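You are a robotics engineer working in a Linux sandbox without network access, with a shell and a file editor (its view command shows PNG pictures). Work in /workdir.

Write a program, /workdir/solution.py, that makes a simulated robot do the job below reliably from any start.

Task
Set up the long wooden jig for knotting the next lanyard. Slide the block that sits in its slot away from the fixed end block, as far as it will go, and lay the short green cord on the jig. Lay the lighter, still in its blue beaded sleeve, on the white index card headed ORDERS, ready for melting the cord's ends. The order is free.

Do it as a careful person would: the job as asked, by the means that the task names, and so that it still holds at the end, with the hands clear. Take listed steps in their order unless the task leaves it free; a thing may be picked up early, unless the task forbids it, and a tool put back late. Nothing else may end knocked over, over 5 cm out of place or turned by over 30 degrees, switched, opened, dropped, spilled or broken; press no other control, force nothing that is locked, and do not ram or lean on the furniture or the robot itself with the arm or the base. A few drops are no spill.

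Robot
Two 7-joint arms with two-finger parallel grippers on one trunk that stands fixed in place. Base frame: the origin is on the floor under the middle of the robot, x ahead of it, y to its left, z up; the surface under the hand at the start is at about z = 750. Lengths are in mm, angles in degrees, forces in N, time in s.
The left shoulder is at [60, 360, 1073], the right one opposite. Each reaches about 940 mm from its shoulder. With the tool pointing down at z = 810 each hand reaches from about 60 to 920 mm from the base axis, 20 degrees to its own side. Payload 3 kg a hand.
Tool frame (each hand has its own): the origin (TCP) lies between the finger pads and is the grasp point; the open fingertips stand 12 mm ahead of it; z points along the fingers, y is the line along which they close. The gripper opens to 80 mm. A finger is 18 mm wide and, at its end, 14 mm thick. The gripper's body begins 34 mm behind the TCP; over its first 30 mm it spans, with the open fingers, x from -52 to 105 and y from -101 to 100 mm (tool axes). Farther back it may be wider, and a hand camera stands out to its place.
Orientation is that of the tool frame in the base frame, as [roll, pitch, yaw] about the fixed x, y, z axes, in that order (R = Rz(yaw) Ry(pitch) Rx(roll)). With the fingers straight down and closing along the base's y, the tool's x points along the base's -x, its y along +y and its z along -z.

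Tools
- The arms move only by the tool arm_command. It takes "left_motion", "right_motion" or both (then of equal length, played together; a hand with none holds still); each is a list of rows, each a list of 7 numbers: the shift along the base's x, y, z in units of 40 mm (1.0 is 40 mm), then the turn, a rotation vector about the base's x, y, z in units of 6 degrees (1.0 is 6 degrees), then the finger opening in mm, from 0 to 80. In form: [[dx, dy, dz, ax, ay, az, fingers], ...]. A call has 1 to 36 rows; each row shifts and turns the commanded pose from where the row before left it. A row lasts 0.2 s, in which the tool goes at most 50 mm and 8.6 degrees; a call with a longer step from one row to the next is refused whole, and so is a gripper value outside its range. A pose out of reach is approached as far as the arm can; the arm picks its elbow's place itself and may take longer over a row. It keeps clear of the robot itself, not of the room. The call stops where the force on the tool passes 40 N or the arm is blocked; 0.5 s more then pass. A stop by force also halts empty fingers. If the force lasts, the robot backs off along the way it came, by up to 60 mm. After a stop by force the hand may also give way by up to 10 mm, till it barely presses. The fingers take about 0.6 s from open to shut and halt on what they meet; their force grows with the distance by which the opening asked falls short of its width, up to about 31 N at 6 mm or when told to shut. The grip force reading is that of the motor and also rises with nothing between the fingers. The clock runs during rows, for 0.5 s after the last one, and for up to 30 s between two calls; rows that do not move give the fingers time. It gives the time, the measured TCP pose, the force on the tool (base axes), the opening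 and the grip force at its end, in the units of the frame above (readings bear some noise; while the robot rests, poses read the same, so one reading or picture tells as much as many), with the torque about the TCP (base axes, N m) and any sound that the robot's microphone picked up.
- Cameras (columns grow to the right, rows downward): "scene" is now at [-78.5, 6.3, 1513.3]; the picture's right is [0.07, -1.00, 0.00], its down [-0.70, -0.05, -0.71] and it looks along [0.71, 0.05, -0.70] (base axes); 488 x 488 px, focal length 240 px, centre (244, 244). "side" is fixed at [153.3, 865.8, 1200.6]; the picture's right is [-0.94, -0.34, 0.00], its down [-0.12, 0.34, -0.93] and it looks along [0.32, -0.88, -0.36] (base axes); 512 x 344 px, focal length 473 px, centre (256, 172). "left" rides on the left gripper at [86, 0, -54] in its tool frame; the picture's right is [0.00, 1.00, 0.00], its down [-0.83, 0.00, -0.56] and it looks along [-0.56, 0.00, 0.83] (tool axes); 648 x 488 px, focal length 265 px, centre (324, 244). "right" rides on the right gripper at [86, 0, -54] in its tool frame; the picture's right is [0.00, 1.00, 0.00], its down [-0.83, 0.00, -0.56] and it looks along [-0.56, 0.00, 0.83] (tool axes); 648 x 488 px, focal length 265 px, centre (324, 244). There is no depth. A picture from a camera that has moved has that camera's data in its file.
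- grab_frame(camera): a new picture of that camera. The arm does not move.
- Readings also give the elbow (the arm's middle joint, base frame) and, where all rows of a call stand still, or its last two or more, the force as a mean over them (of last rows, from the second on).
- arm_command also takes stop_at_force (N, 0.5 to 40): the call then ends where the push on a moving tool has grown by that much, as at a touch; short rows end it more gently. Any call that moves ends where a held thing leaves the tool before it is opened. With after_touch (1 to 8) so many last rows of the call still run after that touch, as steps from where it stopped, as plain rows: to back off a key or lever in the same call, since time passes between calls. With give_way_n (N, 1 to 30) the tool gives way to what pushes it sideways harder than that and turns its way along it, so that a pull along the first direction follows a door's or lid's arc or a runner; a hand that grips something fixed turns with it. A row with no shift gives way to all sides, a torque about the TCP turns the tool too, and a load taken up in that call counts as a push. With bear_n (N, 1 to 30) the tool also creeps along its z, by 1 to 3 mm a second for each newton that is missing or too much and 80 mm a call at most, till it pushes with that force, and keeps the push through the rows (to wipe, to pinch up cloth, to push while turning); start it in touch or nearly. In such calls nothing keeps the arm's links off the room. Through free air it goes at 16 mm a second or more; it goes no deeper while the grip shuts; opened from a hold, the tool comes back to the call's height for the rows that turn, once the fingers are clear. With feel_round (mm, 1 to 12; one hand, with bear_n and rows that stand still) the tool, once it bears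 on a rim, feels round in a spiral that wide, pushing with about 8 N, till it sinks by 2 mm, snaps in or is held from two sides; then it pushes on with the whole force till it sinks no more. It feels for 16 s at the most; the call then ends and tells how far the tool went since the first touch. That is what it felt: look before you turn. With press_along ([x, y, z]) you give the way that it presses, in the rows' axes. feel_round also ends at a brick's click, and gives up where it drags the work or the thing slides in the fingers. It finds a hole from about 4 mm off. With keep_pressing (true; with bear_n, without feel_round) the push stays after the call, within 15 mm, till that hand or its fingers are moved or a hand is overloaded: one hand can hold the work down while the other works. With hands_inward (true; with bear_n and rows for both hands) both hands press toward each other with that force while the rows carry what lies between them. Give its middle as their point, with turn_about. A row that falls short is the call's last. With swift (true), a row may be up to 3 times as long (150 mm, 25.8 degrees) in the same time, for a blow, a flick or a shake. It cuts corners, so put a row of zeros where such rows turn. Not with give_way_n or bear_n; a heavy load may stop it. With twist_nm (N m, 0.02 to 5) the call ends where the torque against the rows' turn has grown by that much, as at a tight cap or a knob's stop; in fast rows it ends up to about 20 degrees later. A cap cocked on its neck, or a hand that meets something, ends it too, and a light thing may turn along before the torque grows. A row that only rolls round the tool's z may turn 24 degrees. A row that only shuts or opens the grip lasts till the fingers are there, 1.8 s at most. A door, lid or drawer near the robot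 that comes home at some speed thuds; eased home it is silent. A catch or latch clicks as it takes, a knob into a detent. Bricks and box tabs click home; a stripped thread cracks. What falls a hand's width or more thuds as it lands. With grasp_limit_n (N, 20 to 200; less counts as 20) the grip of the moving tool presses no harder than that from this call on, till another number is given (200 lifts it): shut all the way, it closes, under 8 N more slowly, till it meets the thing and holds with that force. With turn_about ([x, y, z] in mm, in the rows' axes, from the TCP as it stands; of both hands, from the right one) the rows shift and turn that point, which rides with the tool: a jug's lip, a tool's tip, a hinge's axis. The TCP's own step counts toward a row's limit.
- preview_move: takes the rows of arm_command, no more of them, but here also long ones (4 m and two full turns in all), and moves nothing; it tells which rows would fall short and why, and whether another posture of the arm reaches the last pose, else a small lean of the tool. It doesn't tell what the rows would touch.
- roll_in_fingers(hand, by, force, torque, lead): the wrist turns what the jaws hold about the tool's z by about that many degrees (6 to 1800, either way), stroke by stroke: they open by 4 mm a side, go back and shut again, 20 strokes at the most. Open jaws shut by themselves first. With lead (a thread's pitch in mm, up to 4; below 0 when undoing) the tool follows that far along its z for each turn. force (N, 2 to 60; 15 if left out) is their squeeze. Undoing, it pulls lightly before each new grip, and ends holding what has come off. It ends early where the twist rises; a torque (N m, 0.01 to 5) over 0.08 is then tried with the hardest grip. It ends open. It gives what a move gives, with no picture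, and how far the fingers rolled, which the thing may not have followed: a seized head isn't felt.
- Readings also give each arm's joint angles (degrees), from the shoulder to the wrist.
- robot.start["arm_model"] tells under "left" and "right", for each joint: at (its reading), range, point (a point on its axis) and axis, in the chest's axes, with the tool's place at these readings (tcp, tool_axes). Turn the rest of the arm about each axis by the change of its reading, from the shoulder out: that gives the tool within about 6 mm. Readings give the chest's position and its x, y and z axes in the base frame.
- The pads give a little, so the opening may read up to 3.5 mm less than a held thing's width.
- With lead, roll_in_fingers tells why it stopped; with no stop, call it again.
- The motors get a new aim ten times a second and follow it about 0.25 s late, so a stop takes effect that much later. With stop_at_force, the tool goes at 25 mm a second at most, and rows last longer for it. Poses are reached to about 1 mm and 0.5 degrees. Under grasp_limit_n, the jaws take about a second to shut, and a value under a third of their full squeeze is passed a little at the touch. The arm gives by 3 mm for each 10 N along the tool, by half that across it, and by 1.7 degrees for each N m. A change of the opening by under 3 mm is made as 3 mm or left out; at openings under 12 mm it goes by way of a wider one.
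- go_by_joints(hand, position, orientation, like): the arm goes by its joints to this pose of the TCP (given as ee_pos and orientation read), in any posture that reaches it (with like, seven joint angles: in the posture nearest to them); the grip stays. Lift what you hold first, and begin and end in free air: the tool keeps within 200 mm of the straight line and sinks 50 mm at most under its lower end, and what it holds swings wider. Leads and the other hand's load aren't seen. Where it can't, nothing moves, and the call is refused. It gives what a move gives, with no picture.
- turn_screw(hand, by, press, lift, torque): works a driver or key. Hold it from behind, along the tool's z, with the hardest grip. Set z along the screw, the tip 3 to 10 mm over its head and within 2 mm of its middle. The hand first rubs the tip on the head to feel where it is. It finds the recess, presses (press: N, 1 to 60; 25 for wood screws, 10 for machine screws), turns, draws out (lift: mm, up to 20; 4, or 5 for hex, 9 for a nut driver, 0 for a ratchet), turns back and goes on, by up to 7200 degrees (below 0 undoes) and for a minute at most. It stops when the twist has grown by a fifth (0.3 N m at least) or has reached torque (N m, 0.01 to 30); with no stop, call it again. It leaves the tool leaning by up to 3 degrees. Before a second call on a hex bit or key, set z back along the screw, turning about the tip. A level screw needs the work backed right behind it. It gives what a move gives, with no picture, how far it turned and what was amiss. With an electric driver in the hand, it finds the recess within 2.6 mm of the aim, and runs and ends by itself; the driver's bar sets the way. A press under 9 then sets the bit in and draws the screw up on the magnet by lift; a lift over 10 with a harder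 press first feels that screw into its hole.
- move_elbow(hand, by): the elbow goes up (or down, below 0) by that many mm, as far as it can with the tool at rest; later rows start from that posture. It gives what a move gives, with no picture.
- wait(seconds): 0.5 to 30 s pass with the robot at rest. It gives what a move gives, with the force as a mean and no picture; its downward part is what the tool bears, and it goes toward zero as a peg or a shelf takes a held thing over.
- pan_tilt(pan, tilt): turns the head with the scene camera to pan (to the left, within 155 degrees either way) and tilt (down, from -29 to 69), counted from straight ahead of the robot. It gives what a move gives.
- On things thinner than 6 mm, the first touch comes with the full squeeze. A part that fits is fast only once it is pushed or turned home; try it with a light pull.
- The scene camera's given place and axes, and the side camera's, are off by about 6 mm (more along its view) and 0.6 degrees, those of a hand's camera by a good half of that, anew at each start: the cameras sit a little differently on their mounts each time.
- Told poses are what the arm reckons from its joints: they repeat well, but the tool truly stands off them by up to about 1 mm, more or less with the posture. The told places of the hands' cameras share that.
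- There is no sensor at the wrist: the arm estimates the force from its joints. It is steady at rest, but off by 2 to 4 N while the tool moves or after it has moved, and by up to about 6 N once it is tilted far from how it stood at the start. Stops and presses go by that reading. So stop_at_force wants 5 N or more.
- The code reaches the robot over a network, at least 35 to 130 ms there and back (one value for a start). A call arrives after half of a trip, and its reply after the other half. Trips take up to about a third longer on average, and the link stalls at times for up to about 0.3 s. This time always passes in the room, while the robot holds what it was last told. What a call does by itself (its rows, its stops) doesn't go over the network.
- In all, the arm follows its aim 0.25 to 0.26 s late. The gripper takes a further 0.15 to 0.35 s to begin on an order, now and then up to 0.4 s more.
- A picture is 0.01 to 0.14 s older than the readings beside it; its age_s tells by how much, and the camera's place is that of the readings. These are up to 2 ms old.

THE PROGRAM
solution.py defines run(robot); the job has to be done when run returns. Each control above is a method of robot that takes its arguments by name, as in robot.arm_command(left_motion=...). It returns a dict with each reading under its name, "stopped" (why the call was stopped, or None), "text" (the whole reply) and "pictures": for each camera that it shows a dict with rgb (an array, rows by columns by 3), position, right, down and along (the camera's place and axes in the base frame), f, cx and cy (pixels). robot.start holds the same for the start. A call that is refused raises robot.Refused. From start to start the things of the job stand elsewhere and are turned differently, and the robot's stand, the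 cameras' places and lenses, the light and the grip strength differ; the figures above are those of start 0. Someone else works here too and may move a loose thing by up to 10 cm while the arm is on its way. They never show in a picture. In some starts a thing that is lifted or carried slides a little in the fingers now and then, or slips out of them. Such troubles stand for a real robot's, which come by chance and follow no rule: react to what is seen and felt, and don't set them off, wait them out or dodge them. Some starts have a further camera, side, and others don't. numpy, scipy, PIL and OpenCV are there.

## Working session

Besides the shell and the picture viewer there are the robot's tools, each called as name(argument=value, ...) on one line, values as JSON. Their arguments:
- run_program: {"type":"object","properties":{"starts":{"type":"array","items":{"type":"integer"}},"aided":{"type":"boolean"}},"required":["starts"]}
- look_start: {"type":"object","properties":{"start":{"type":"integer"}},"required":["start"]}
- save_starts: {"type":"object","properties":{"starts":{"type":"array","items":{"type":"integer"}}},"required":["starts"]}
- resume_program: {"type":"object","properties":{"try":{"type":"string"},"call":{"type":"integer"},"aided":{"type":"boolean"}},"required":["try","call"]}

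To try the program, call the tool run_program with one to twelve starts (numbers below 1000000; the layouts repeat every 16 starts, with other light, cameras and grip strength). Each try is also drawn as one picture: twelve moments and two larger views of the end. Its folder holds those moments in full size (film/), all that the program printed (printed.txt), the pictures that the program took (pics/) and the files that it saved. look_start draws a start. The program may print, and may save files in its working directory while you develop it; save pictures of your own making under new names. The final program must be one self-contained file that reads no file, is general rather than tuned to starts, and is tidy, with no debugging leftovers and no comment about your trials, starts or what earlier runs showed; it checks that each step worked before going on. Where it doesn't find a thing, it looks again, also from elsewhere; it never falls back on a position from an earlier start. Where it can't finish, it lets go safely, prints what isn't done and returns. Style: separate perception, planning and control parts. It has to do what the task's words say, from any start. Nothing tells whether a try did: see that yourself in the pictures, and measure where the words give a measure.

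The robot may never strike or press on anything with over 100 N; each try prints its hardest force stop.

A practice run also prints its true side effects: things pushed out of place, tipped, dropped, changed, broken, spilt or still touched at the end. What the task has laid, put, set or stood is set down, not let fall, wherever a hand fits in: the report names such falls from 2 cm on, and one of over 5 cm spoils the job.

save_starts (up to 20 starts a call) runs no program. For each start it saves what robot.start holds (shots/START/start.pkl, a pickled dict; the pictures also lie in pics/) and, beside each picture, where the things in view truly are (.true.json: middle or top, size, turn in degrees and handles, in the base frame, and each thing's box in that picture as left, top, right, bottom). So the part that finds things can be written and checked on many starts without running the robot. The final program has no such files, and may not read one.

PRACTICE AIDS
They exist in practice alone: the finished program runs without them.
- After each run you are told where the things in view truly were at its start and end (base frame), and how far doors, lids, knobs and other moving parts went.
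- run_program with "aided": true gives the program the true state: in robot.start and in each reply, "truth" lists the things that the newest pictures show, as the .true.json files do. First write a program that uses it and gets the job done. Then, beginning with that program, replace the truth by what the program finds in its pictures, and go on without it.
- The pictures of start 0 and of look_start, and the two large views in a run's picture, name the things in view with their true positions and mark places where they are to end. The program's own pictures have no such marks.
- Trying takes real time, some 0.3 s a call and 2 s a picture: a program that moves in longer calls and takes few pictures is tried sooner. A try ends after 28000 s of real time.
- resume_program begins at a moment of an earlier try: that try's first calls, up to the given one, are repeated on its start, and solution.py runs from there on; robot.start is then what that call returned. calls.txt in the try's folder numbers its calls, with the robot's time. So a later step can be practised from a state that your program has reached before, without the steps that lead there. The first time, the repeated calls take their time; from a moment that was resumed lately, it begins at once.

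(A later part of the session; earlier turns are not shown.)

```bash
cd /workdir && cat src/p1_perception.py
```

```text
# ======================================================================================
# Perception
# ======================================================================================

DEBUG = False
UNKNOWN_HEIGHT = 220.0
WOOD_CHROMA = np.array([0.27, 0.0, -0.34])  # log colour of the table top in neutral light
FINGER_EDGES = np.array([  # edges of one finger that its own camera sees; y counts from the pad
    [[9, 0.7, 10.2], [9, 14.0, 10.3]], [[9, 9.5, 10.2], [9, 9.6, -4.6]],
    [[9, 14.6, 10.2], [9, 14.8, -4.6]], [[-9, 0.5, -4.6], [-9, 8.0, -4.6]],
    [[9, 15.9, -4.9], [9, 27.1, -21.4]], [[-9, 8.0, -4.8], [-9, 15.8, -19.9]],
    [[-9, 0.5, 3.0], [-9, 0.5, -4.0]], [[9, 8.1, -5.0], [9, 19.1, -21.6]]])


def lookup(image, pixels):
    """Bilinear samples of an image; zero outside it."""
    flat = np.clip(pixels.reshape(-1, 2) - 0.5, -1e4, 1e4).astype(np.float32)
    grid = np.concatenate([flat, np.zeros((512 - len(flat) % 512, 2), np.float32)]).reshape(-1, 512, 2)
    values = cv2.remap(image, grid, None, cv2.INTER_LINEAR).reshape(-1, *image.shape[2:])
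    return values[:len(flat)].reshape(*pixels.shape[:-1], *image.shape[2:])


class View:
    """A picture with its camera's place, in log colours that are balanced on the table's wood."""

    def __init__(self, picture, mount=np.zeros(6), hidden=()):
        """mount: the camera's shift and turn from its told place; hidden: hulls of robot parts."""
        told = np.array([picture["right"], picture["down"], picture["along"]], float)
        self.origin = np.asarray(picture["position"], float) + mount[:3] @ told
        self.axes = Rotation.from_rotvec(-mount[3:], degrees=True).as_matrix() @ told
        self.focal = float(picture["f"])
        self.centre = np.array([picture["cx"], picture["cy"]], float)
        self.colour = np.log(np.asarray(picture["rgb"], np.float32) + 8)
        self.open = self._open_pixels(hidden)
        self.colour -= (self._wood_colour() - WOOD_CHROMA).astype(np.float32)
        self._gradients = {}

    def _open_pixels(self, hidden):
        mask = np.ones(self.colour.shape[:2], np.uint8)
        for points in hidden:
            ahead = points[(points - self.origin) @ self.axes[2] > 10]
            if len(ahead) > 2:
                cv2.fillConvexPoly(mask, cv2.convexHull(self.project(ahead).astype(np.int32)), 0)
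        return cv2.erode(mask, np.ones((7, 7), np.uint8), borderValue=0).astype(np.float32)

    def _wood_colour(self):
        colours = self.colour[::4, ::4][self.open[::4, ::4] > 0]
        light = colours[colours[:, 0] >= np.median(colours[:, 0]) - 0.3]
        warmth = light[:, 0] - light[:, 2]
        return np.median(light[warmth >= np.percentile(warmth, 30)], axis=0)

    def project(self, points):
        local = (points - self.origin) @ self.axes.T
        return self.centre + self.focal * local[..., :2] / np.maximum(local[..., 2:], 1e-2)

    def sees(self, points):
        return lookup(self.open, self.project(points)) > 0.99

    def colours(self, points):
        return lookup(self.colour, self.project(points))

    def along_rays(self, points, h):
        """Where the lines of sight through the points meet the level h."""
        rays = points - self.origin
        return self.origin + rays * (TABLE_Z + h - self.origin[2]) / rays[..., 2:]

    def normals(self, points, tangents):
        along = self.project(points + 0.1 * tangents) - self.project(points)
        along /= np.linalg.norm(along, axis=-1, keepdims=True) + 1e-9
        return np.stack([-along[..., 1], along[..., 0]], -1)

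    def edge(self, pixels, normals, blur):
        """How much faster brightness and warmth change across the normals than along the edge."""
        if blur not in self._gradients:
            bands = np.dstack([self.colour.mean(2), 1.5 * (self.colour[..., 2] - self.colour[..., 0])])
            dy, dx = np.gradient(cv2.GaussianBlur(bands, (0, 0), blur), axis=(0, 1))
            self._gradients[blur] = np.dstack([dx, dy]) * np.float32(np.hypot(blur, 1.0))
        g = lookup(self._gradients[blur], pixels)
        nx, ny = normals[..., :1], normals[..., 1:]
        across = np.linalg.norm(g[..., :2] * nx + g[..., 2:] * ny, axis=-1)
        along = np.linalg.norm(g[..., :2] * ny - g[..., 2:] * nx, axis=-1)
        return np.maximum(across - along, 0.0)

    def evidence(self, points, tangents, blur):
        """From 0 to 1: how clearly the picture has an edge at each point of a model."""
        return np.tanh(self.edge(self.project(points), self.normals(points, tangents), blur) / 0.08)

    def nearest_edges(self, points, tangents, reach):
        """The best edge within reach (pixels) across each point: pixels, normals and weights."""
        pixels, normals = self.project(points), self.normals(points, tangents)
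        steps = np.arange(-reach, reach + 0.1, 0.25)
        strength = self.edge(pixels[:, None] + steps[:, None] * normals[:, None], normals[:, None], 1.0)
        best = (np.sqrt(strength) * np.exp(-0.3 * (steps / reach) ** 2)).argmax(1)
        weights = np.tanh(strength.max(1) / 0.1) * (best > 0) * (best < len(steps) - 1)
        return pixels + steps[best, None] * normals, normals, weights


class Plan:
    """A view redrawn as seen from straight above, true to scale at the level h."""

    def __init__(self, view, h, pitch):
        height = view.origin[2] - TABLE_Z - h
        span = min(1.5 * height + 60, 480.0)
        middle = view.origin + heading(bearing(view.axes[1])) * 0.25 * span
        self.h, self.pitch = h, pitch
        self.corner = middle[:2] - span
        self.size = int(2 * span / pitch)
        pixels = view.project(self.to_world(np.indices((self.size, self.size)).T))
        self.colour = lookup(view.colour, pixels)
        self.seen = lookup(view.open, pixels) > 0.99

    def to_world(self, cells):
        """World points of cells, which are given as (column, row)."""
        flat = self.corner + np.asarray(cells, float) * self.pitch
        return np.concatenate([flat, np.full_like(flat[..., :1], TABLE_Z + self.h)], -1)

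    def read(self, image, points):
        return lookup(image, (points[..., :2] - self.corner) / self.pitch + 0.5)

    def bands(self):
        """Red, green and blue, with the grain smoothed away."""
        return np.moveaxis(cv2.GaussianBlur(self.colour, (0, 0), 0.8), 2, 0)


def shows_well(view, points):
    """Whether the view has the points in it, unhidden and from steeply above."""
    rays = points.mean(0) - view.origin
    return bool(view.sees(points).mean() > 0.97 and np.hypot(*rays[:2]) < -0.8 * rays[2])


def sample_edges(edges, step):
    """Points and unit tangents along straight edges, leaving out their very ends."""
    points, tangents = [], []
    for a, b in np.asarray(edges, float):
        length = np.linalg.norm(b - a)
        count = max(int(length / step), 3)
        points.append(a + np.outer((np.arange(count) + 0.7) / (count + 0.4), b - a))
        tangents.append(np.tile((b - a) / length, (count, 1)))
    return np.concatenate(points), np.concatenate(tangents)


def rectangle(u0, u1, v0, v1, h):
    corners = [(u0, v0, h), (u1, v0, h), (u1, v1, h), (u0, v1, h)]
    return [(corners[i], corners[(i + 1) % 4]) for i in range(4)]


def centred_rectangle(size, h):
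    return rectangle(-size[0] / 2, size[0] / 2, -size[1] / 2, size[1] / 2, h)


def hand_hulls(position, axes, opening, own_camera):
    """World points of each convex part of a hand, for masking it out of pictures."""
    body = [box((-14, 14), (-101, 101), (-50, -34))] if own_camera else body_boxes()
    return [position + box_points(part, 20) @ axes.T for part in finger_boxes(opening) + body]


def calibrate_mount(shots):
    """A hand camera's true place on its mount, from its own fingers in (picture, opening) pairs."""
    level = dict(position=np.zeros(3), right=[1, 0, 0], down=[0, 1, 0], along=[0, 0, 1])
    edge_points, edge_tangents = sample_edges(FINGER_EDGES, 1.2)
    seen = []
    for picture, opening in shots:
        points = edge_points + [0, opening / 2, 0]
        points = (np.r_[points, points * [1, -1, 1]] - CAMERA_AT) @ CAMERA_AXES.T
        tangents = np.r_[edge_tangents, edge_tangents * [1, -1, 1]] @ CAMERA_AXES.T
        seen.append((View({**picture, **level}), points, tangents))

    def moved(points, mount):
        return Rotation.from_rotvec(-mount[3:], degrees=True).apply(points - mount[:3])

    shifts = np.array(list(product(np.arange(-9, 9.1), np.arange(-9, 9.1), np.arange(-18, 18.1, 2))))
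    scores = sum(view.evidence(points[::2] - shifts[:, None], tangents[::2], 2.0).mean(1)
                 for view, points, tangents in seen)
    mount = np.r_[shifts[scores.argmax()], 0.0, 0.0, 0.0]
    for reach in (4, 3, 2):
        found = [view.nearest_edges(moved(points, mount), tangents, reach) for view, points, tangents in seen]

        def misfit(trial):
            across = [w * ((view.project(moved(points, trial)) - q) * n).sum(1)
                      for (view, points, _), (q, n, w) in zip(seen, found)]
            return np.concatenate([*across, trial[3:] * [8.0, 5.0, 3.0]])

        mount = least_squares(misfit, mount, loss="soft_l1", f_scale=0.5).x
    return mount


# ---- Fitting outlines ----------------------------------------------------------------

def in_sight(view, spot, points, boxes):
    """Which points of a thing are hidden neither by the robot nor by the thing's own boxes."""
    visible = view.sees(spot.to_world(points))
    rays = spot.to_local(view.origin) - points
    rays[np.abs(rays) < 1e-6] = 1e-6
    for low, high in boxes:
        a, b = (low + 0.3 - points) / rays, (high - 0.3 - points) / rays
        enter, leave = np.minimum(a, b).max(1), np.maximum(a, b).min(1)
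        visible &= (enter > leave) | (leave < 0)
    return visible


def fit_outline(views, spot, outline, boxes, reaches):
    """Shift and turn a spot till the outline that rides on it lies on the pictures' edges."""
    points, tangents = outline
    for reach in reaches:
        found = []
        for view in views:
            keep = in_sight(view, spot, points, boxes)
            if keep.sum() >= 10:
                edges = view.nearest_edges(spot.to_world(points[keep]), tangents[keep] @ spot.axes, reach)
                found.append((view, points[keep], *edges))
        if not found:
            break

        def misfit(step):
            trial = Spot(spot.x + step[0], spot.y + step[1], spot.yaw + step[2])
            across = [w * ((view.project(trial.to_world(p)) - q) * n).sum(1) for view, p, q, n, w in found]
            return np.concatenate([*across, 0.05 * step])

        step = least_squares(misfit, np.zeros(3), loss="cauchy", f_scale=reach / 3, max_nfev=12).x
        spot = replace(spot, x=spot.x + step[0], y=spot.y + step[1], yaw=spot.yaw + step[2])
    return spot


def outline_evidence(views, spot, outline, boxes, blur=1.5):
    """The edge evidence at each point of an outline in each view; NaN where it is out of sight."""
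    points, tangents = outline
    return np.array([np.where(in_sight(view, spot, points, boxes),
                              view.evidence(spot.to_world(points), tangents @ spot.axes, blur), np.nan)
                     for view in views])


def white_rectangles(view, size, h, turn_step, count):
    """The likeliest spots for a white rectangle of that size at the level h."""
    plan = Plan(view, h, 2.5)
    white = np.where(plan.seen, cv2.GaussianBlur(plan.colour.min(2), (0, 0), 0.7), np.nan).astype(np.float32)
    long, wide = (int(round(s / plan.pitch / 2)) for s in size)
    middle = (plan.size - 1) / 2
    found = []
    for yaw in np.arange(0, 180, turn_step):
        matrix = cv2.getRotationMatrix2D((middle, middle), float(yaw), 1.0)
        turned = cv2.warpAffine(white, matrix, white.shape, borderValue=np.nan)
        sides = []
        for axis, gap, kernel in ((0, wide, (2 * long, 1)), (1, long, (1, 2 * wide))):
            rise = np.nan_to_num(np.clip((np.roll(turned, -2, axis) - np.roll(turned, 2, axis)) / 0.35, -1, 1))
            rise = cv2.blur(rise, kernel)
            sides.append((np.roll(rise, gap, axis), -np.roll(rise, -gap, axis)))
        score = 2 * size[0] * np.minimum(*sides[0]) + size[1] * (sides[1][0] + sides[1][1])
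        _, best, _, cell = cv2.minMaxLoc(score)
        place = plan.to_world(cv2.invertAffineTransform(matrix) @ [*cell, 1.0])
        found.append((best / (2 * sum(size[:2])), Spot(place[0], place[1], float(yaw))))
    spots = []
    for score, spot in sorted(found, key=lambda item: -item[0]):
        if score > 0.15 and all(spot.shift_to(other, size[0] / 2) > 30 for other in spots):
            spots.append(spot)
    return spots[:count]


# ---- The jig -------------------------------------------------------------------------

def block_edges(u):
    u0, u1 = u - BLOCK[0] / 2, u + BLOCK[0] / 2
    v0, v1 = BLOCK_V - BLOCK[1] / 2, BLOCK_V + BLOCK[1] / 2
    uprights = [((a, b, BOARD[2]), (a, b, BLOCK_TOP)) for a in (u0, u1) for b in (v0, v1)]
    return rectangle(u0, u1, v0, v1, BLOCK_TOP) + rectangle(u0, u1, v0, v1, BOARD[2]) + uprights


JIG_OUTLINE = sample_edges(centred_rectangle(BOARD, BOARD[2]) + rectangle(*RULER, BOARD[2])
                           + rectangle(*TRACK, BOARD[2]) + block_edges(FIXED_U), 4.0)
SLIDER_OUTLINE = sample_edges(block_edges(0.0), 3.0)


def whole_jig_outline(jig):
    return (np.r_[JIG_OUTLINE[0], SLIDER_OUTLINE[0] + [jig.slider_u, 0, 0]],
            np.r_[JIG_OUTLINE[1], SLIDER_OUTLINE[1]])


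def edge_gain(views, spot, outline, boxes, blur=1.5):
    """Edges that are there count for a model, and edges that are missing count against it."""
    return float(np.nansum(outline_evidence(views, spot, outline, boxes, blur) - 0.4))


def fit_slider(views, jig):
    def gain(u):
        trial = replace(jig, slider_u=float(u))
        return edge_gain(views, trial, whole_jig_outline(trial), trial.boxes())

    rough = max(np.arange(TRACK[0], TRACK[1] - 14, 2.0), key=gain)
    return replace(jig, slider_u=float(max(rough + np.arange(-1.5, 1.6, 0.5), key=gain)))


def jigs_along_ruler(views, ruler):
    """Both ways in which a jig may lie under a white strip, each at its best place along it."""
    ruler = fit_outline(views, ruler, sample_edges(rectangle(-140, 140, -9, 9, BOARD[2])[::2], 4.0), [], (6, 3))
    across_only = np.abs(JIG_OUTLINE[1][:, 0]) < 0.5
    ends = (JIG_OUTLINE[0][across_only], JIG_OUTLINE[1][across_only])
    for yaw in (ruler.yaw, ruler.yaw + 180):
        line = Spot(ruler.x, ruler.y, yaw)
        trials = [Jig(*line.to_world([u, -np.mean(RULER[2:]), 0])[:2], yaw) for u in np.arange(-130, 131, 2.0)]
        yield max(trials, key=lambda jig: edge_gain(views, jig, ends, jig.boxes()[:2], 2.0))


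def face_colours(views, jig, u, v):
    """Samples of a part of the board's face, as far as it is in sight."""
    points = box_points(box(u, v, (BOARD[2], BOARD[2])), 3.0)
    return np.concatenate([view.colours(jig.to_world(points[in_sight(view, jig, points, jig.boxes())]))
                           for view in views])


def looks_like_jig(views, jig):
    """Whether the board is of plain wood, with a paler ruler on it."""
    ruler = face_colours(views, jig, (-138, 138), (RULER[2] + 4, RULER[3] - 4))
    wood = np.r_[face_colours(views, jig, (-120, 160), (-14, 0)), face_colours(views, jig, (-120, 160), (17, 35))]
    if min(len(ruler), len(wood)) < 60:
        return False
    warmth = wood[:, 0] - wood[:, 2]
    paler = np.median(ruler[:, 2]) - np.median(wood[:, 2])
    woody = np.mean((warmth > 0.2) & (wood[:, 0] - wood[:, 1] < 0.5))
    if DEBUG: print('   jig', jig, f'paler {paler:.2f} woody {woody:.2f} red {np.median(wood[:, 0]):.2f}')
    return bool(paler > 0.3 and woody > 0.7 and np.median(wood[:, 0]) > -0.5)


def refit_jig(views, jig):
    """The jig fitted anew from about where it lies; None if the edges do not bear it out there."""
    outline = whole_jig_outline(jig)
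    jig = fit_outline(views, jig, outline, jig.boxes(), (8, 4, 2))
    evidence = outline_evidence(views, jig, outline, jig.boxes())
    seen = ~np.isnan(evidence)
    across = np.abs(outline[1][:, 0]) < 0.5
    if seen.any(0).mean() < 0.3 or seen[:, across].sum() < 15:
        return None
    if DEBUG: print('   jig ev', evidence[seen].mean().round(2), np.nanmean(evidence[:, across]).round(2), seen.any(0).mean().round(2))
    return jig if evidence[seen].mean() > 0.62 and np.nanmean(evidence[:, across]) > 0.45 else None


def settle_jig(views, jig):
    """The jig with its slider, fitted from a rough place; None if there is no jig."""
    jig = refit_jig(views, fit_slider(views, fit_outline(views, jig, JIG_OUTLINE, jig.boxes()[:2], (6, 3))))
    return jig if jig and looks_like_jig(views, jig) else None


def find_jig(views, last=None):
    fits = [settle_jig(views, last)] if last else []
    if not any(fit and last.shift_to(fit, BOARD[0] / 2) < 6 for fit in fits):
        size = (RULER[1] - RULER[0], RULER[3] - RULER[2])
        for view in views:
            for ruler in white_rectangles(view, size, BOARD[2], 2.5, 2):
                fits += [settle_jig(views, jig) for jig in jigs_along_ruler(views, ruler)]
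    return max(filter(None, fits), key=lambda jig: edge_gain(views, jig, whole_jig_outline(jig), jig.boxes()),
               default=None)


# ---- The card ------------------------------------------------------------------------

CARD_OUTLINE = sample_edges(centred_rectangle(CARD, 1.0), 3.0)


def has_card_outline(view, spot):
    """Whether an outline of the card's size lies there, paler inside than outside."""
    evidence = outline_evidence([view], spot, CARD_OUTLINE, [])[0]
    seen = ~np.isnan(evidence)
    if seen.mean() < 0.5 or evidence[seen].mean() < 0.65:
        return False
    inside, outside = (view.colours(spot.to_world(CARD_OUTLINE[0][seen] * scale))[:, 2]
                       for scale in ([0.93, 0.88, 1], [1.1, 1.16, 1]))
    return bool(np.median(inside - outside) > 0.2)


def is_headed_paper(view, spot):
    """Whether the face is white, with bold writing along one long side and none along the other."""
    face = spot.to_world(np.dstack([*np.mgrid[-56:57, -32:33], np.ones((113, 65))]))
    colours, seen = view.colours(face), view.sees(face)
    light = cv2.GaussianBlur(colours.mean(2), (0, 0), 1.2)
    ink = cv2.morphologyEx(light, cv2.MORPH_BLACKHAT, np.ones((21, 21), np.uint8)) * seen
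    plain, headed = sorted([ink[:, :22].mean(), ink[:, -22:].mean()])
    red, _, blue = np.median(colours[seen], axis=0)
    if DEBUG: print('   card ink', round(plain, 3), round(headed, 3), red.round(2), blue.round(2))
    return bool(blue > 0.2 and red - blue < 0.25 and plain < 0.045 and headed > 2.5 * plain + 0.02)


def find_card(view, last=None):
    """The card; at its last place it is known again even where something covers its heading."""
    if last:
        spot = fit_outline([view], last, CARD_OUTLINE, [], (8, 4, 2))
        if last.shift_to(spot, CARD[0] / 2) < 15 and has_card_outline(view, spot):
            return spot
    for rough in white_rectangles(view, CARD, 1.0, 5.0, 3):
        spot = fit_outline([view], rough, CARD_OUTLINE, [], (8, 4, 2))
        if has_card_outline(view, spot) and is_headed_paper(view, spot):
            return spot
    return None


# ---- The lighter ---------------------------------------------------------------------

def fit_sleeve(plan, turquoise, middle):
    """The turn that puts the turquoise band between two pale ends, with bare ground alongside."""
    def mirrored(u, v):
        points = box_points(box(u, v, (plan.h, plan.h)), 2.0)
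        return np.concatenate([points * [a, b, 1] for a in (1, -1) for b in (1, -1)])

    band, ends, sides = mirrored((0, 21), (1, 12)), mirrored((26, 32), (1, 11)), mirrored((0, 32), (18, 24))
    coolness = plan.colour[..., 2] - plan.colour[..., 0]
    ground = np.median(plan.read(coolness, Spot(*middle, 0.0).to_world(sample_edges(rectangle(-50, 50, -50, 50, 0), 4)[0])))
    strange = np.clip((coolness - ground) / 0.3, 0, 1)

    def score(spot):
        def mean(image, zone):
            return plan.read(image, spot.to_world(zone)).mean()
        return (mean(turquoise, band) - mean(turquoise, sides) - 0.5 * mean(turquoise, ends)
                + 0.5 * (mean(strange, ends) - mean(strange, sides)))

    spots = [Spot(*(middle + v * heading(yaw + 90)[:2]), yaw) for yaw in np.arange(0, 180, 2.0) for v in (-2, 0, 2)]
    spot = max(spots, key=score)
    pale = np.percentile(plan.read(plan.colour, spot.to_world(ends))[:, 0], 60)
    return score(spot), spot, pale - np.percentile(plan.read(plan.colour, spot.to_world(band))[:, 0], 30)


def find_lighter(view):
    """The lighter's beaded sleeve, known by its turquoise band and its white ends."""
    plan = Plan(view, 0.75 * SLEEVE[2], 1.0)
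    red, green, blue = plan.bands()
    turquoise = plan.seen & (green - red > 0.25) & (blue - red > 0.45) & (np.abs(blue - green - 0.28) < 0.25)
    patches = cv2.morphologyEx(turquoise.astype(np.uint8), cv2.MORPH_CLOSE, np.ones((9, 9), np.uint8))
    fits = []
    for contour in cv2.findContours(patches, cv2.RETR_EXTERNAL, cv2.CHAIN_APPROX_SIMPLE)[0]:
        hull = cv2.convexHull(contour)
        moments = cv2.moments(hull)
        if not 700 < moments["m00"] < 2000:
            continue
        middle = plan.to_world([moments["m10"] / moments["m00"], moments["m01"] / moments["m00"]])[:2]
        filled = cv2.fillConvexPoly(np.zeros(patches.shape, np.float32), hull, 1.0)
        score, spot, paler = fit_sleeve(plan, filled, middle)
        rim = spot.to_world(sample_edges(centred_rectangle(SLEEVE, plan.h), 4.0)[0])
        if DEBUG: print('   lighter', middle.round(), round(moments["m00"]), round(score, 2), round(paler, 2), view.sees(rim).mean())
        if score > 0.7 and paler > 0.3 and view.sees(rim).mean() > 0.9:
            axis, crown = (spot.to_local(view.along_rays(spot.origin + up(plan.h), h)) for h in (8.0, 14.0))
            fits.append((score, Spot(*spot.to_world([crown[0], axis[1], 0])[:2], spot.yaw)))
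    return max(fits, key=lambda fit: fit[0])[1] if fits else None


# ---- The cord ------------------------------------------------------------------------

def centre_line(cells, weights):
    """Order the cells of a thin, bent patch along it and average them in short pieces."""
    index = np.full(cells.max(0) + 3, -1)
    index[cells[:, 0], cells[:, 1]] = np.arange(len(cells))
    graph = sparse.csr_matrix((len(cells), len(cells)))
    for step in ((1, 0), (0, 1), (1, 1), (1, -1), (2, 1), (1, 2), (2, -1), (1, -2)):
        other = index[cells[:, 0] + step[0], cells[:, 1] + step[1]]
        linked = np.flatnonzero(other >= 0)
        graph += sparse.csr_matrix((np.full(len(linked), np.hypot(*step)), (linked, other[linked])), graph.shape)
    end = dijkstra(graph, directed=False, indices=0).argmax()
    station = dijkstra(graph, directed=False, indices=end)
    piece = (station / 4).astype(int)
    mass = np.bincount(piece, weights)
    sums = np.column_stack([np.bincount(piece, weights * c) for c in cells.T])
    line = sums[mass > 0] / mass[mass > 0, None]
    line[1:-1] = ndimage.uniform_filter1d(line, 3, axis=0)[1:-1]
    return line


def green_lines(plan):
    """Centre lines of the thin, dark, green streaks on lighter ground."""
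    red, green, blue = plan.bands()
    disc = cv2.getStructuringElement(cv2.MORPH_ELLIPSE, (13, 13))
    dark = cv2.morphologyEx(red, cv2.MORPH_BLACKHAT, disc)
    greener = cv2.morphologyEx(green - (red + blue) / 2, cv2.MORPH_TOPHAT, disc)
    streak = plan.seen & (dark > 0.25) & (greener > 0.06) & (green - red > -0.2) & (green - blue > -0.15)
    bridged = cv2.dilate(streak.astype(np.uint8), np.ones((3, 3), np.uint8))
    _, labels, stats, _ = cv2.connectedComponentsWithStats(bridged)
    for label in np.flatnonzero(stats[1:, cv2.CC_STAT_AREA] > 120) + 1:
        cells = np.argwhere(labels == label)
        at = tuple(cells.T)
        line = plan.to_world(centre_line(cells, streak[at] * np.minimum(greener[at], 0.4) ** 2)[:, ::-1])
        if len(line) < 6:
            continue
        across = np.cross(np.gradient(line, axis=0), up(1))
        across *= 8 / np.linalg.norm(across, axis=1, keepdims=True)
        core, one, other = (plan.read(plan.colour, line + k * across) for k in (0, 1, -1))
        r, g, b = np.median(core - (one + other) / 2, axis=0)
        ground = np.median(np.minimum(one, other)[:, 0])
        width = streak[at].sum() / Cord(line).length
        c = np.median(core, axis=0)
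        if DEBUG: print('   cord', line[len(line) // 2].round(), f'L{Cord(line).length:.0f} w{width:.1f} dark {-r:.2f} gr {g - r:.2f} gb {g - b:.2f} ground {ground:.2f} abs {c[1]-c[0]:.2f} {c[1]-c[2]:.2f}')
        if width < 8 and r < -0.3 and g - r > 0.0 and g - b > 0.0 and g - (r + b) / 2 > 0.08 and ground > -0.9:
            yield line


def join_lines(lines):
    """Lengthen the longest line by those that carry it on beyond a gap."""
    lines = sorted(lines, key=len)
    whole = lines.pop()
    for _ in range(2 * len(lines) + 2):
        whole = whole[::-1]
        onward = heading(bearing(whole[-1] - whole[-5]))
        for index, piece in product(range(len(lines)), (np.s_[:], np.s_[::-1])):
            gap = lines[index][piece][0] - whole[-1]
            if -5 < gap @ onward < 50 and np.linalg.norm(np.cross(gap, onward)) < 6 + 0.3 * gap @ onward:
                whole = np.r_[whole, lines.pop(index)[piece]]
                break
    return whole


def rest_on_jig(view, points, jig):
    """Move points along their lines of sight onto the first thing that would bear the cord."""
    placed = view.along_rays(points, CORD_RADIUS)
    if jig:
        raised = view.along_rays(points, BOARD[2] + CORD_RADIUS)
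        on_board = jig.overhang(BOARD, raised) < 1
        placed[on_board] = raised[on_board]
    return placed


def find_cord(view, jig):
    """As much of the green cord as the view shows."""
    lines = list(green_lines(Plan(view, BOARD[2] / 2, 1.0)))
    if not lines:
        return None
    cord = Cord(rest_on_jig(view, join_lines(lines), jig))
    return cord if 0.25 * CORD_LENGTH < cord.length < 1.2 * CORD_LENGTH else None


# ---- Free space ----------------------------------------------------------------------

def bare_table(view):
    """The pixels that show the table's wood, lit, shaded or shining, in wide smooth stretches."""
    smooth = cv2.GaussianBlur(view.colour, (0, 0), 1.0)
    red, green, blue = np.moveaxis(smooth, 2, 0)
    warm = green - blue
    woody = (np.abs(green - red + 0.45 * warm + 0.1) < 0.16) & (red > np.clip(0.2 - 3 * warm, -1.1, 0.3))
    even = np.hypot(*np.gradient(smooth, axis=(0, 1))).max(2) < 0.12
    rows, columns = np.indices(red.shape)
    rays = np.dstack([(np.dstack([columns, rows]) - view.centre) / view.focal, np.ones_like(red)])
    sinking = -rays @ view.axes[:, 2]
    kernel = np.ones((3, 3), np.uint8)
    inner = cv2.erode((woody & even & (view.open > 0) & (sinking > 0.35)).astype(np.uint8), kernel)
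    labels = cv2.connectedComponents(inner, connectivity=4)[1]
    pixel_area = ((view.origin[2] - TABLE_Z) / view.focal) ** 2 / np.maximum(sinking, 0.35) ** 3
    wide = np.bincount(labels.ravel(), (pixel_area * inner).ravel()) > 16000
    return cv2.dilate(wide[labels].astype(np.uint8), kernel).astype(np.float32)


class Clutter:
    """How high things may stand on the table: a place is free from the level at which bare wood shows past it."""

    CORNER = np.array([100.0, -700.0])
    SHAPE = (275, 350)
    PITCH = 4.0

    def __init__(self, views, known):
        """known: (points, radius) pairs for things that are accounted for in other ways."""
        cells = np.indices(self.SHAPE).transpose(1, 2, 0)
        places = np.dstack([self.CORNER + cells * self.PITCH, np.full(self.SHAPE, TABLE_Z)])
        self.height = np.full(self.SHAPE, UNKNOWN_HEIGHT, np.float32)
        for view in views:
            bare = bare_table(view)
            for h in np.r_[0:40:5, 40:100:10, 100:min(UNKNOWN_HEIGHT, view.origin[2] - TABLE_Z - 40):20]:
                doubtful = self.height > h
                free = lookup(bare, view.project(places[doubtful] + up(h))) > 0.9
                self.height[doubtful] = np.where(free, h, self.height[doubtful])
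        for points, radius in known:
            for row, column in self._cells(points):
                cv2.circle(self.height, (int(column), int(row)), int(radius / self.PITCH), 0.0, -1)
        # Narrow things seem higher from above than they can be.
        self.height = np.maximum(np.minimum(self.height, 25), ndimage.grey_opening(self.height, 7))
        self._widened = {}

    def _cells(self, points):
        cells = np.round((points[:, :2] - self.CORNER) / self.PITCH).astype(int)
        return np.clip(cells, 0, np.array(self.SHAPE) - 1)

    def clears(self, points, margin):
        """Whether all the points pass over whatever stands within margin of them."""
        if margin not in self._widened:
            self._widened[margin] = ndimage.maximum_filter(self.height, 2 * int(margin / self.PITCH) + 1)
        tallest = self._widened[margin][tuple(self._cells(points).T)]
        return bool(((tallest == 0) | (points[:, 2] - TABLE_Z > tallest)).all())
```

```bash
cd /workdir && cat tools/inject.py tools/debug_tail.py tools/build.py tools/rl.py tools/ed.py; ls runs/015_start201 runs/015_start201/film; cat runs/015_start201/printed.txt; echo; cat runs/015_start208/printed.txt
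```

```text
_move = Arms.move
DROPS = {}
def move_with_drop(self, paths, pace=30.0, settle=1, **options):
    if not DROPS:
        rng = np.random.default_rng(int(self.robot.start["pictures"]["left"]["rgb"].sum()))
        DROPS.update(cord=rng.uniform(0.15, 1.0), lighter=rng.uniform(0.1, 0.95), stage=int(rng.integers(2)))
        _print("DROPS", DROPS)
    hand = next(iter(paths))
    kind = {10: "cord", 14: "lighter"}.get(pace) if self.opening[hand] == 0 and len(paths[hand]) > 1 else None
    if kind == "lighter" and DROPS["stage"]:
        DROPS["stage"] = 0
    elif kind in DROPS:
        part = DROPS.pop(kind)
        poses = self._steps(paths, pace, lambda p: p)[hand]
        self._play({hand: self._rows(hand, poses[:max(int(part * len(poses)), 2)])})
        self.grip(self.width(hand) + 14, hand)
        self.grip(0.0, hand)
        _print("dropped", kind, "at", self.pose(hand).position.round(), "t", self.state["time_s"])
        raise Setback("injected drop")
    return _move(self, paths, pace, settle, **options)
Arms.move = move_with_drop


DEBUG_LOG = []
TRACE = []
_print = print
def print(*a):
    TRACE.append(' '.join(str(x) for x in a))
    if str(a[0]).startswith(('Setback', 'Done', 'Not done')): _print(*[str(x)[:150] for x in a])
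def trace(st, rows, options):
    TRACE.append(f"{st['time_s']:.1f} " + ' '.join(f"{h}[{len(r)}] {st[h+'_ee_pos']} {st[h+'_orientation']} F{st[h+'_wrist_force']} w{st[h+'_grip_width']} q{[round(q) for q in st[h+'_joint angles']]}" for h, r in rows.items()) + f" {options or ''} {st['stopped'] or ''}")
def run(robot):
    import pickle, traceback
    np.set_printoptions(precision=1, suppress=True, legacy='1.25')
    try:
        run_job(robot)
    except Exception:
        _print(traceback.format_exc()[-900:])
    open('trace.txt', 'w').write('\n'.join(TRACE))
    pickle.dump(DEBUG_LOG, open('log.pkl', 'wb'))
import sys,re
parts=[open(f'/workdir/src/{n}.py').read().strip('\n') for n in ('p0_head','p1_perception','p2_planning','p3_control')]
s='\n\n\n'.join(parts)+'\n'
if sys.argv[1:]==['final']:
    s='\n'.join(l for l in s.split('\n') if 'DEBUG' not in l)
else:
    s=s.replace('def run(robot):','def run_job(robot):')+open('/workdir/tools/debug_tail.py').read()
for extra in sys.argv[1:]:
    if extra!='final': s+=open(f'/workdir/tools/{extra}.py').read()
open('/workdir/solution.py','w').write(s)
import sys,pickle,glob,re
from evalp import *
exec(open('/workdir/src/p2_planning.py').read())
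def runlog(name):
    L=pickle.load(open(glob.glob(f'/workdir/runs/{name}*/log.pkl')[0],'rb'))
    return L
def view(e): return View(e['pic'],e['mount'],e['hidden'])
if __name__=='__main__':
    L=runlog(sys.argv[1]); print([(i,e['hand'][0],e['t']) for i,e in enumerate(L)] if len(sys.argv)<3 else '')
    ims=[]
    for i in map(int,sys.argv[2:]):
        v=view(L[i]); im=show(v); im=(im*(0.5+0.5*v.open[...,None])).astype(np.uint8)
        j=find_jig([v]); c=find_card(v); o=find_cord(v,j); l=find_lighter(v)
        if j: dots(im,v,j.to_world(whole_jig_outline(j)[0]),(0,0,255))
        if c: dots(im,v,c.to_world(CARD_OUTLINE[0]),(255,0,255))
        if o: dots(im,v,o.points,(255,255,0))
        if l: dots(im,v,l.to_world(sample_edges(centred_rectangle(SLEEVE,8),2)[0]),(255,0,0))
        ims.append(label(im,f'{i} t{L[i]["t"]}'+(f' s{j.slider_u}' if j else '')+(f' L{o.length:.0f}' if o else '')))
    if ims: grid(ims,min(3,len(ims)),scale=.85)
import os
os.chdir('/workdir')
def sub(p,*pairs):
    s=open(p).read()
    for a,b in zip(pairs[::2],pairs[1::2]):
        if isinstance(a,tuple):
            i=s.index(a[0]); j=s.index(a[1],i); s=s[:i]+b+s[j:]
        else:
            assert a in s,a
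            s=s.replace(a,b)
    open(p,'w').write(s)
P0,P1,P2,P3=['src/'+n+'.py' for n in ('p0_head','p1_perception','p2_planning','p3_control')]
runs/015_start201:
calls.txt
film
film.png
log.pkl
pics
printed.txt
solution.py
trace.txt

runs/015_start201/film:
00_0s.png
01_18s.png
02_39s.png
03_62s.png
04_74s.png
05_95s.png
06_108s.png
07_132s.png
08_152s.png
09_173s.png
10_207s.png
11_225s.png
DROPS {'cord': 0.8085867010011245, 'lighter': 0.5245190060257261, 'stage': 0}
dropped cord at [529.  26. 879.] t 84.9
Setback: injected drop
dropped lighter at [761. -23. 797.] t 135.4
Setback: injected drop
Done.

DROPS {'cord': 0.5628753926568577, 'lighter': 0.7178017374084336, 'stage': 1}
dropped cord at [556.  25. 880.] t 80.1
Setback: injected drop
Setback: the left hand does not hold what it should
Setback: the left hand does not hold what it should
Setback: the left hand does not hold what it should
Setback: the left hand does not hold what it should
dropped lighter at [637. 253. 796.] t 400.9
Setback: injected drop
Done.
```

```bash
cd /workdir/tools && python3 rl.py 015_start201; python3 rl.py 015_start202; python3 rl.py 015_start208; cut -c1-210 ../runs/015_start208/trace.txt | sed -n 18,75p
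```

```text
[(0, 'l', 2.5), (1, 'r', 2.5), (2, 'r', 10.8), (3, 'l', 17.8), (4, 'r', 17.8), (5, 'r', 43.5), (6, 'r', 53.0), (7, 'l', 67.5), (8, 'l', 94.7), (9, 'l', 96.6), (10, 'l', 100.6), (11, 'r', 108.3), (12, 'r', 121.0), (13, 'r', 144.1), (14, 'l', 159.5), (15, 'l', 163.6), (16, 'l', 174.5), (17, 'l', 190.5), (18, 'l', 207.3), (19, 'l', 221.5)]
[(0, 'l', 2.2), (1, 'r', 2.2), (2, 'r', 10.6), (3, 'l', 17.8), (4, 'r', 17.8), (5, 'r', 44.0), (6, 'l', 51.9), (7, 'l', 58.1), (8, 'l', 86.9), (9, 'r', 99.7), (10, 'l', 105.8), (11, 'r', 112.6), (12, 'l', 120.5), (13, 'l', 123.3), (14, 'r', 131.1), (15, 'r', 143.8), (16, 'r', 167.8), (17, 'l', 182.9), (18, 'l', 187.4), (19, 'l', 192.2), (20, 'l', 208.2), (21, 'r', 224.7), (22, 'l', 231.4)]
[(0, 'l', 2.2), (1, 'r', 2.2), (2, 'r', 11.4), (3, 'l', 19.5), (4, 'r', 19.5), (5, 'r', 48.2), (6, 'l', 56.6), (7, 'l', 63.2), (8, 'l', 89.0), (9, 'l', 91.5), (10, 'l', 98.2), (11, 'l', 116.6), (12, 'l', 119.0), (13, 'l', 125.3), (14, 'l', 143.7), (15, 'l', 146.2), (16, 'l', 153.4), (17, 'l', 172.6), (18, 'l', 175.1), (19, 'l', 182.0), (20, 'l', 200.9), (21, 'l', 203.4), (22, 'l', 210.1), (23, 'r', 248.4), (24, 'l', 255.1), (25, 'l', 261.6), (26, 'l', 280.6), (27, 'l', 296.9), (28, 'l', 315.1), (29, 'r', 322.9), (30, 'r', 335.4), (31, 'l', 371.8), (32, 'l', 374.3), (33, 'l', 382.9), (34, 'r', 414.3), (35, 'l', 420.9), (36, 'l', 422.8), (37, 'l', 429.2), (38, 'l', 441.1), (39, 'r', 459.4), (40, 'l', 466.0)]
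64.5 left[3] [624.0, 71.2, 830.4] [-179.8, 8.0, 92.0] F[0.2, -2.0, 0.0] w30.0 q[6, 35, 20, 111, -8, 33, -59]  
67.5 left[12] [624.0, 70.9, 772.6] [-179.8, 8.0, 92.0] F[0.6, -1.6, 0.5] w30.0 q[8, 42, 18, 109, -10, 28, -58] {'stop_at_force': 6.0} 
69.5 left[9] [624.6, 70.9, 763.6] [-179.9, 7.9, 92.0] F[0.2, -1.2, 1.6] w30.0 q[8, 43, 18, 109, -10, 27, -58] {'stop_at_force': 6.0} stopped in row 8 (left hand): the force on the tool changed by as much as was
70.3 left[1] [624.7, 70.9, 764.9] [-179.9, 8.0, 92.0] F[-0.1, -1.1, 1.2] w30.0 q[8, 43, 18, 109, -10, 27, -58]  
71.9 left[3] [624.7, 70.9, 765.0] [-179.8, 8.0, 92.0] F[-0.1, -1.1, 1.5] w3.0 q[8, 43, 18, 109, -10, 27, -58]  
77.0 left[23] [556.5, 25.0, 879.7] [-179.9, 8.0, 73.4] F[0.5, -1.5, 1.6] w3.0 q[5, 26, 28, 118, -7, 37, -70]  
78.6 left[3] [556.4, 25.1, 879.9] [179.6, 7.8, 73.3] F[1.0, -1.4, 1.2] w17.1 q[5, 26, 28, 119, -8, 36, -70]  
80.1 left[3] [556.4, 25.1, 879.8] [179.6, 7.8, 73.3] F[1.1, -1.4, 1.2] w0.0 q[5, 26, 28, 119, -8, 36, -70]  
Setback: injected drop
81.7 left[3] [556.5, 25.1, 879.9] [179.6, 7.8, 73.3] F[1.0, -1.4, 1.1] w20.1 q[5, 26, 28, 119, -8, 36, -70]  
83.2 left[5] [556.4, 24.9, 984.3] [179.6, 7.8, 73.4] F[0.4, -0.6, -0.1] w20.1 q[1, 15, 32, 116, -1, 49, -73]  
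85.2 left[3] [556.5, 24.8, 984.6] [179.6, 7.9, 73.4] F[0.4, -0.5, 0.1] w80.1 q[2, 15, 32, 116, -1, 49, -73]  
89.0 left[16] [487.5, -105.1, 985.0] [-179.7, -21.7, 134.0] F[0.7, -1.2, -0.3] w80.1 q[30, 35, 23, 81, -11, 88, 8]  
91.5 left[8] [593.9, -1.7, 984.6] [-179.9, -22.3, 159.5] F[0.9, -1.0, -0.1] w80.1 q[21, 37, 17, 76, -4, 90, 16]  
CORD PLAN left Pose(position=array([573.9,  87.1, 763. ]), yaw=-107.44640330388839, lean=0) -80 False Pose(position=array([493.9, 225.7, 763. ]), yaw=-107.44640330388839, lean=0)
98.2 left[23] [573.8, 87.3, 880.3] [179.8, 0.0, 72.5] F[-0.3, -2.0, 0.5] w80.1 q[4, 23, 24, 120, -14, 39, -70]  
99.5 left[3] [574.8, 86.8, 830.3] [-179.8, 0.0, 72.9] F[0.3, -1.8, 1.4] w30.3 q[6, 29, 21, 119, -18, 34, -67]  
102.5 left[12] [575.4, 86.8, 772.9] [-179.8, 0.0, 72.9] F[-0.5, -1.2, 0.1] w30.3 q[9, 37, 18, 117, -22, 29, -64] {'stop_at_force': 6.0} 
104.6 left[9] [575.2, 87.3, 762.6] [-179.8, 0.0, 72.9] F[0.2, -1.0, -0.7] w30.3 q[10, 38, 17, 117, -22, 28, -64] {'stop_at_force': 6.0} stopped in row 8 (left hand): the force on the tool changed by as much as 
105.4 left[1] [575.2, 87.4, 763.6] [-179.8, 0.0, 72.9] F[-0.1, -0.9, -1.9] w30.3 q[10, 38, 17, 117, -22, 28, -64]  
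107.0 left[3] [575.2, 87.4, 763.6] [-179.8, 0.0, 72.9] F[0.0, -0.9, -1.9] w0.0 q[10, 38, 17, 117, -22, 28, -64]  
Setback: the left hand does not hold what it should
108.5 left[3] [575.2, 87.4, 763.6] [-179.8, 0.0, 72.9] F[0.0, -1.0, -1.8] w20.1 q[10, 38, 17, 117, -22, 28, -64]  
110.9 left[9] [575.3, 87.2, 984.3] [-179.8, 0.0, 72.9] F[0.8, -0.8, -0.6] w20.1 q[2, 13, 28, 117, -7, 52, -74]  
112.8 left[3] [575.1, 86.8, 984.7] [-179.8, 0.0, 72.9] F[1.2, -0.7, -0.2] w80.1 q[2, 13, 28, 117, -7, 52, -74]  
116.6 left[16] [487.0, -101.7, 984.6] [-179.9, -22.1, 134.1] F[1.2, -1.6, -1.3] w80.1 q[30, 35, 23, 81, -11, 88, 8]  
119.0 left[8] [591.1, -4.8, 985.3] [179.9, -22.0, 156.4] F[1.1, -1.7, -0.1] w80.1 q[21, 37, 17, 76, -6, 89, 14]  
CORD PLAN left Pose(position=array([574.3,  87.2, 763. ]), yaw=-95.61306835254815, lean=0) -80 False Pose(position=array([654.3, -51.4, 763. ]), yaw=-95.61306835254815, lean=0)
125.3 left[21] [574.0, 86.5, 880.4] [179.9, 0.1, 84.3] F[0.5, -1.3, -0.5] w80.1 q[6, 23, 23, 120, -14, 39, -58]  
127.1 left[3] [577.1, 87.7, 829.8] [179.9, 0.1, 84.4] F[0.0, -2.2, 0.7] w30.3 q[7, 29, 20, 119, -17, 34, -56]  
130.0 left[12] [577.6, 87.4, 772.4] [179.9, 0.1, 84.4] F[0.4, -2.0, 0.1] w30.3 q[10, 37, 17, 117, -21, 29, -54] {'stop_at_force': 6.0} 
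132.2 left[9] [577.3, 87.5, 762.6] [-180.0, 0.1, 84.4] F[0.4, -2.5, 0.9] w30.3 q[10, 38, 16, 117, -21, 28, -53] {'stop_at_force': 6.0} stopped in row 8 (left hand): the force on the tool changed by as much as w
132.9 left[1] [577.2, 87.7, 763.5] [-180.0, 0.1, 84.4] F[-0.6, -1.7, 0.4] w30.3 q[10, 38, 16, 117, -21, 28, -53]  
134.5 left[3] [577.2, 87.7, 763.5] [-180.0, 0.1, 84.4] F[-0.5, -1.7, 0.5] w0.0 q[10, 38, 16, 117, -21, 28, -53]  
Setback: the left hand does not hold what it should
136.1 left[3] [577.2, 87.7, 763.5] [-180.0, 0.1, 84.4] F[-0.5, -1.7, 0.5] w20.1 q[10, 38, 16, 117, -21, 28, -53]  
138.4 left[9] [576.9, 87.8, 985.0] [179.9, 0.1, 84.3] F[-0.6, -1.7, -1.1] w20.1 q[3, 13, 26, 117, -7, 52, -63]  
140.4 left[3] [577.0, 87.7, 985.0] [179.9, 0.1, 84.4] F[-0.6, -1.8, -1.1] w80.1 q[3, 13, 26, 117, -7, 52, -63]  
143.7 left[14] [486.6, -102.4, 984.6] [-179.7, -21.8, 134.2] F[0.2, -0.7, 0.0] w80.1 q[29, 35, 24, 82, -11, 88, 8]  
146.2 left[8] [592.3, -2.4, 985.3] [179.9, -22.2, 158.8] F[0.6, -0.6, -0.1] w80.1 q[21, 37, 17, 76, -5, 89, 16]  
CORD PLAN left Pose(position=array([574.4,  87.8, 763. ]), yaw=-119.86487139138261, lean=0) -80 False Pose(position=array([514.4, 191.7, 763. ]), yaw=-119.86487139138261, lean=0)
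153.4 left[25] [574.7, 87.7, 880.0] [179.8, -0.3, 60.2] F[0.2, -0.1, -0.1] w80.1 q[3, 24, 25, 120, -16, 39, -81]  
155.2 left[3] [573.6, 88.3, 830.1] [-180.0, 0.4, 60.1] F[1.3, -0.7, 0.1] w29.7 q[4, 29, 23, 120, -19, 34, -79]  
158.1 left[12] [573.6, 88.1, 772.5] [179.9, 0.4, 60.1] F[0.8, -0.2, 0.5] w29.7 q[7, 37, 19, 118, -23, 29, -76] {'stop_at_force': 6.0} 
160.3 left[9] [573.4, 88.0, 762.8] [-180.0, 0.4, 60.1] F[0.4, -0.9, 0.5] w29.7 q[8, 38, 18, 118, -24, 28, -76] {'stop_at_force': 6.0} stopped in row 8 (left hand): the force on the tool changed by as much as wa
161.0 left[1] [573.6, 88.0, 763.6] [-180.0, 0.4, 60.1] F[0.5, -0.9, -0.5] w29.7 q[8, 38, 19, 118, -24, 28, -76]  
162.6 left[3] [573.5, 88.0, 763.6] [-180.0, 0.4, 60.1] F[0.4, -1.0, -0.4] w0.0 q[8, 38, 19, 118, -24, 28, -76]  
Setback: the left hand does not hold what it should
164.1 left[3] [573.5, 88.0, 763.6] [-180.0, 0.4, 60.1] F[0.6, -0.9, -0.4] w20.1 q[8, 38, 19, 118, -24, 28, -76]  
166.5 left[9] [573.2, 88.4, 984.7] [-180.0, 0.4, 60.1] F[1.0, -0.9, -0.3] w20.1 q[-1, 13, 30, 118, -8, 52, -87]  
168.4 left[3] [573.1, 88.2, 984.9] [-180.0, 0.4, 60.1] F[1.1, -0.9, 0.0] w80.1 q[-1, 13, 30, 118, -8, 52, -87]  
172.6 left[18] [486.9, -101.8, 984.7] [-179.9, -22.1, 134.3] F[0.7, -0.9, 0.3] w80.1 q[29, 35, 24, 81, -11, 89, 8]  
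175.1 left[8] [593.3, -2.5, 985.4] [-179.9, -22.2, 160.1] F[0.4, -1.2, -0.2] w80.1 q[20, 37, 17, 76, -4, 89, 17]  
CORD PLAN left Pose(position=array([574. ,  86.5, 763.9]), yaw=-108.49982671484996, lean=-8) -80 False Pose(position=array([494. , 225. , 763.9]), yaw=-108.49982671484996, lean=-8)
182.0 left[24] [573.9, 86.4, 880.0] [180.0, 8.2, 71.7] F[0.7, -1.0, 0.1] w80.1 q[0, 24, 27, 121, -4, 36, -80]  
183.8 left[3] [574.3, 86.8, 830.3] [-179.9, 8.2, 71.3] F[1.2, -0.6, 0.5] w30.3 q[2, 30, 24, 121, -7, 31, -79]  
186.8 left[12] [574.8, 86.8, 772.2] [-179.9, 8.2, 71.3] F[0.4, -0.6, 1.0] w30.3 q[5, 37, 21, 119, -10, 26, -78] {'stop_at_force': 6.0} 
188.9 left[9] [574.6, 86.7, 763.6] [-179.9, 8.1, 71.4] F[1.3, -1.8, -0.4] w30.3 q[5, 38, 20, 118, -11, 25, -78] {'stop_at_force': 6.0} stopped in row 8 (left hand): the force on the tool changed by as much as w
```

```bash
cd /workdir/tools && python3 rl.py 015_start208 7 8 9 10 22 23 && cp ../pics/m.png ../pics/m1.png && python3 rl.py 015_start201 8 9 10 && cp ../pics/m.png ../pics/m2.png && python3 rl.py 015_start202 8 9 10 && cp ../pics/m.png ../pics/m3.png
```

```text
(no output)
```

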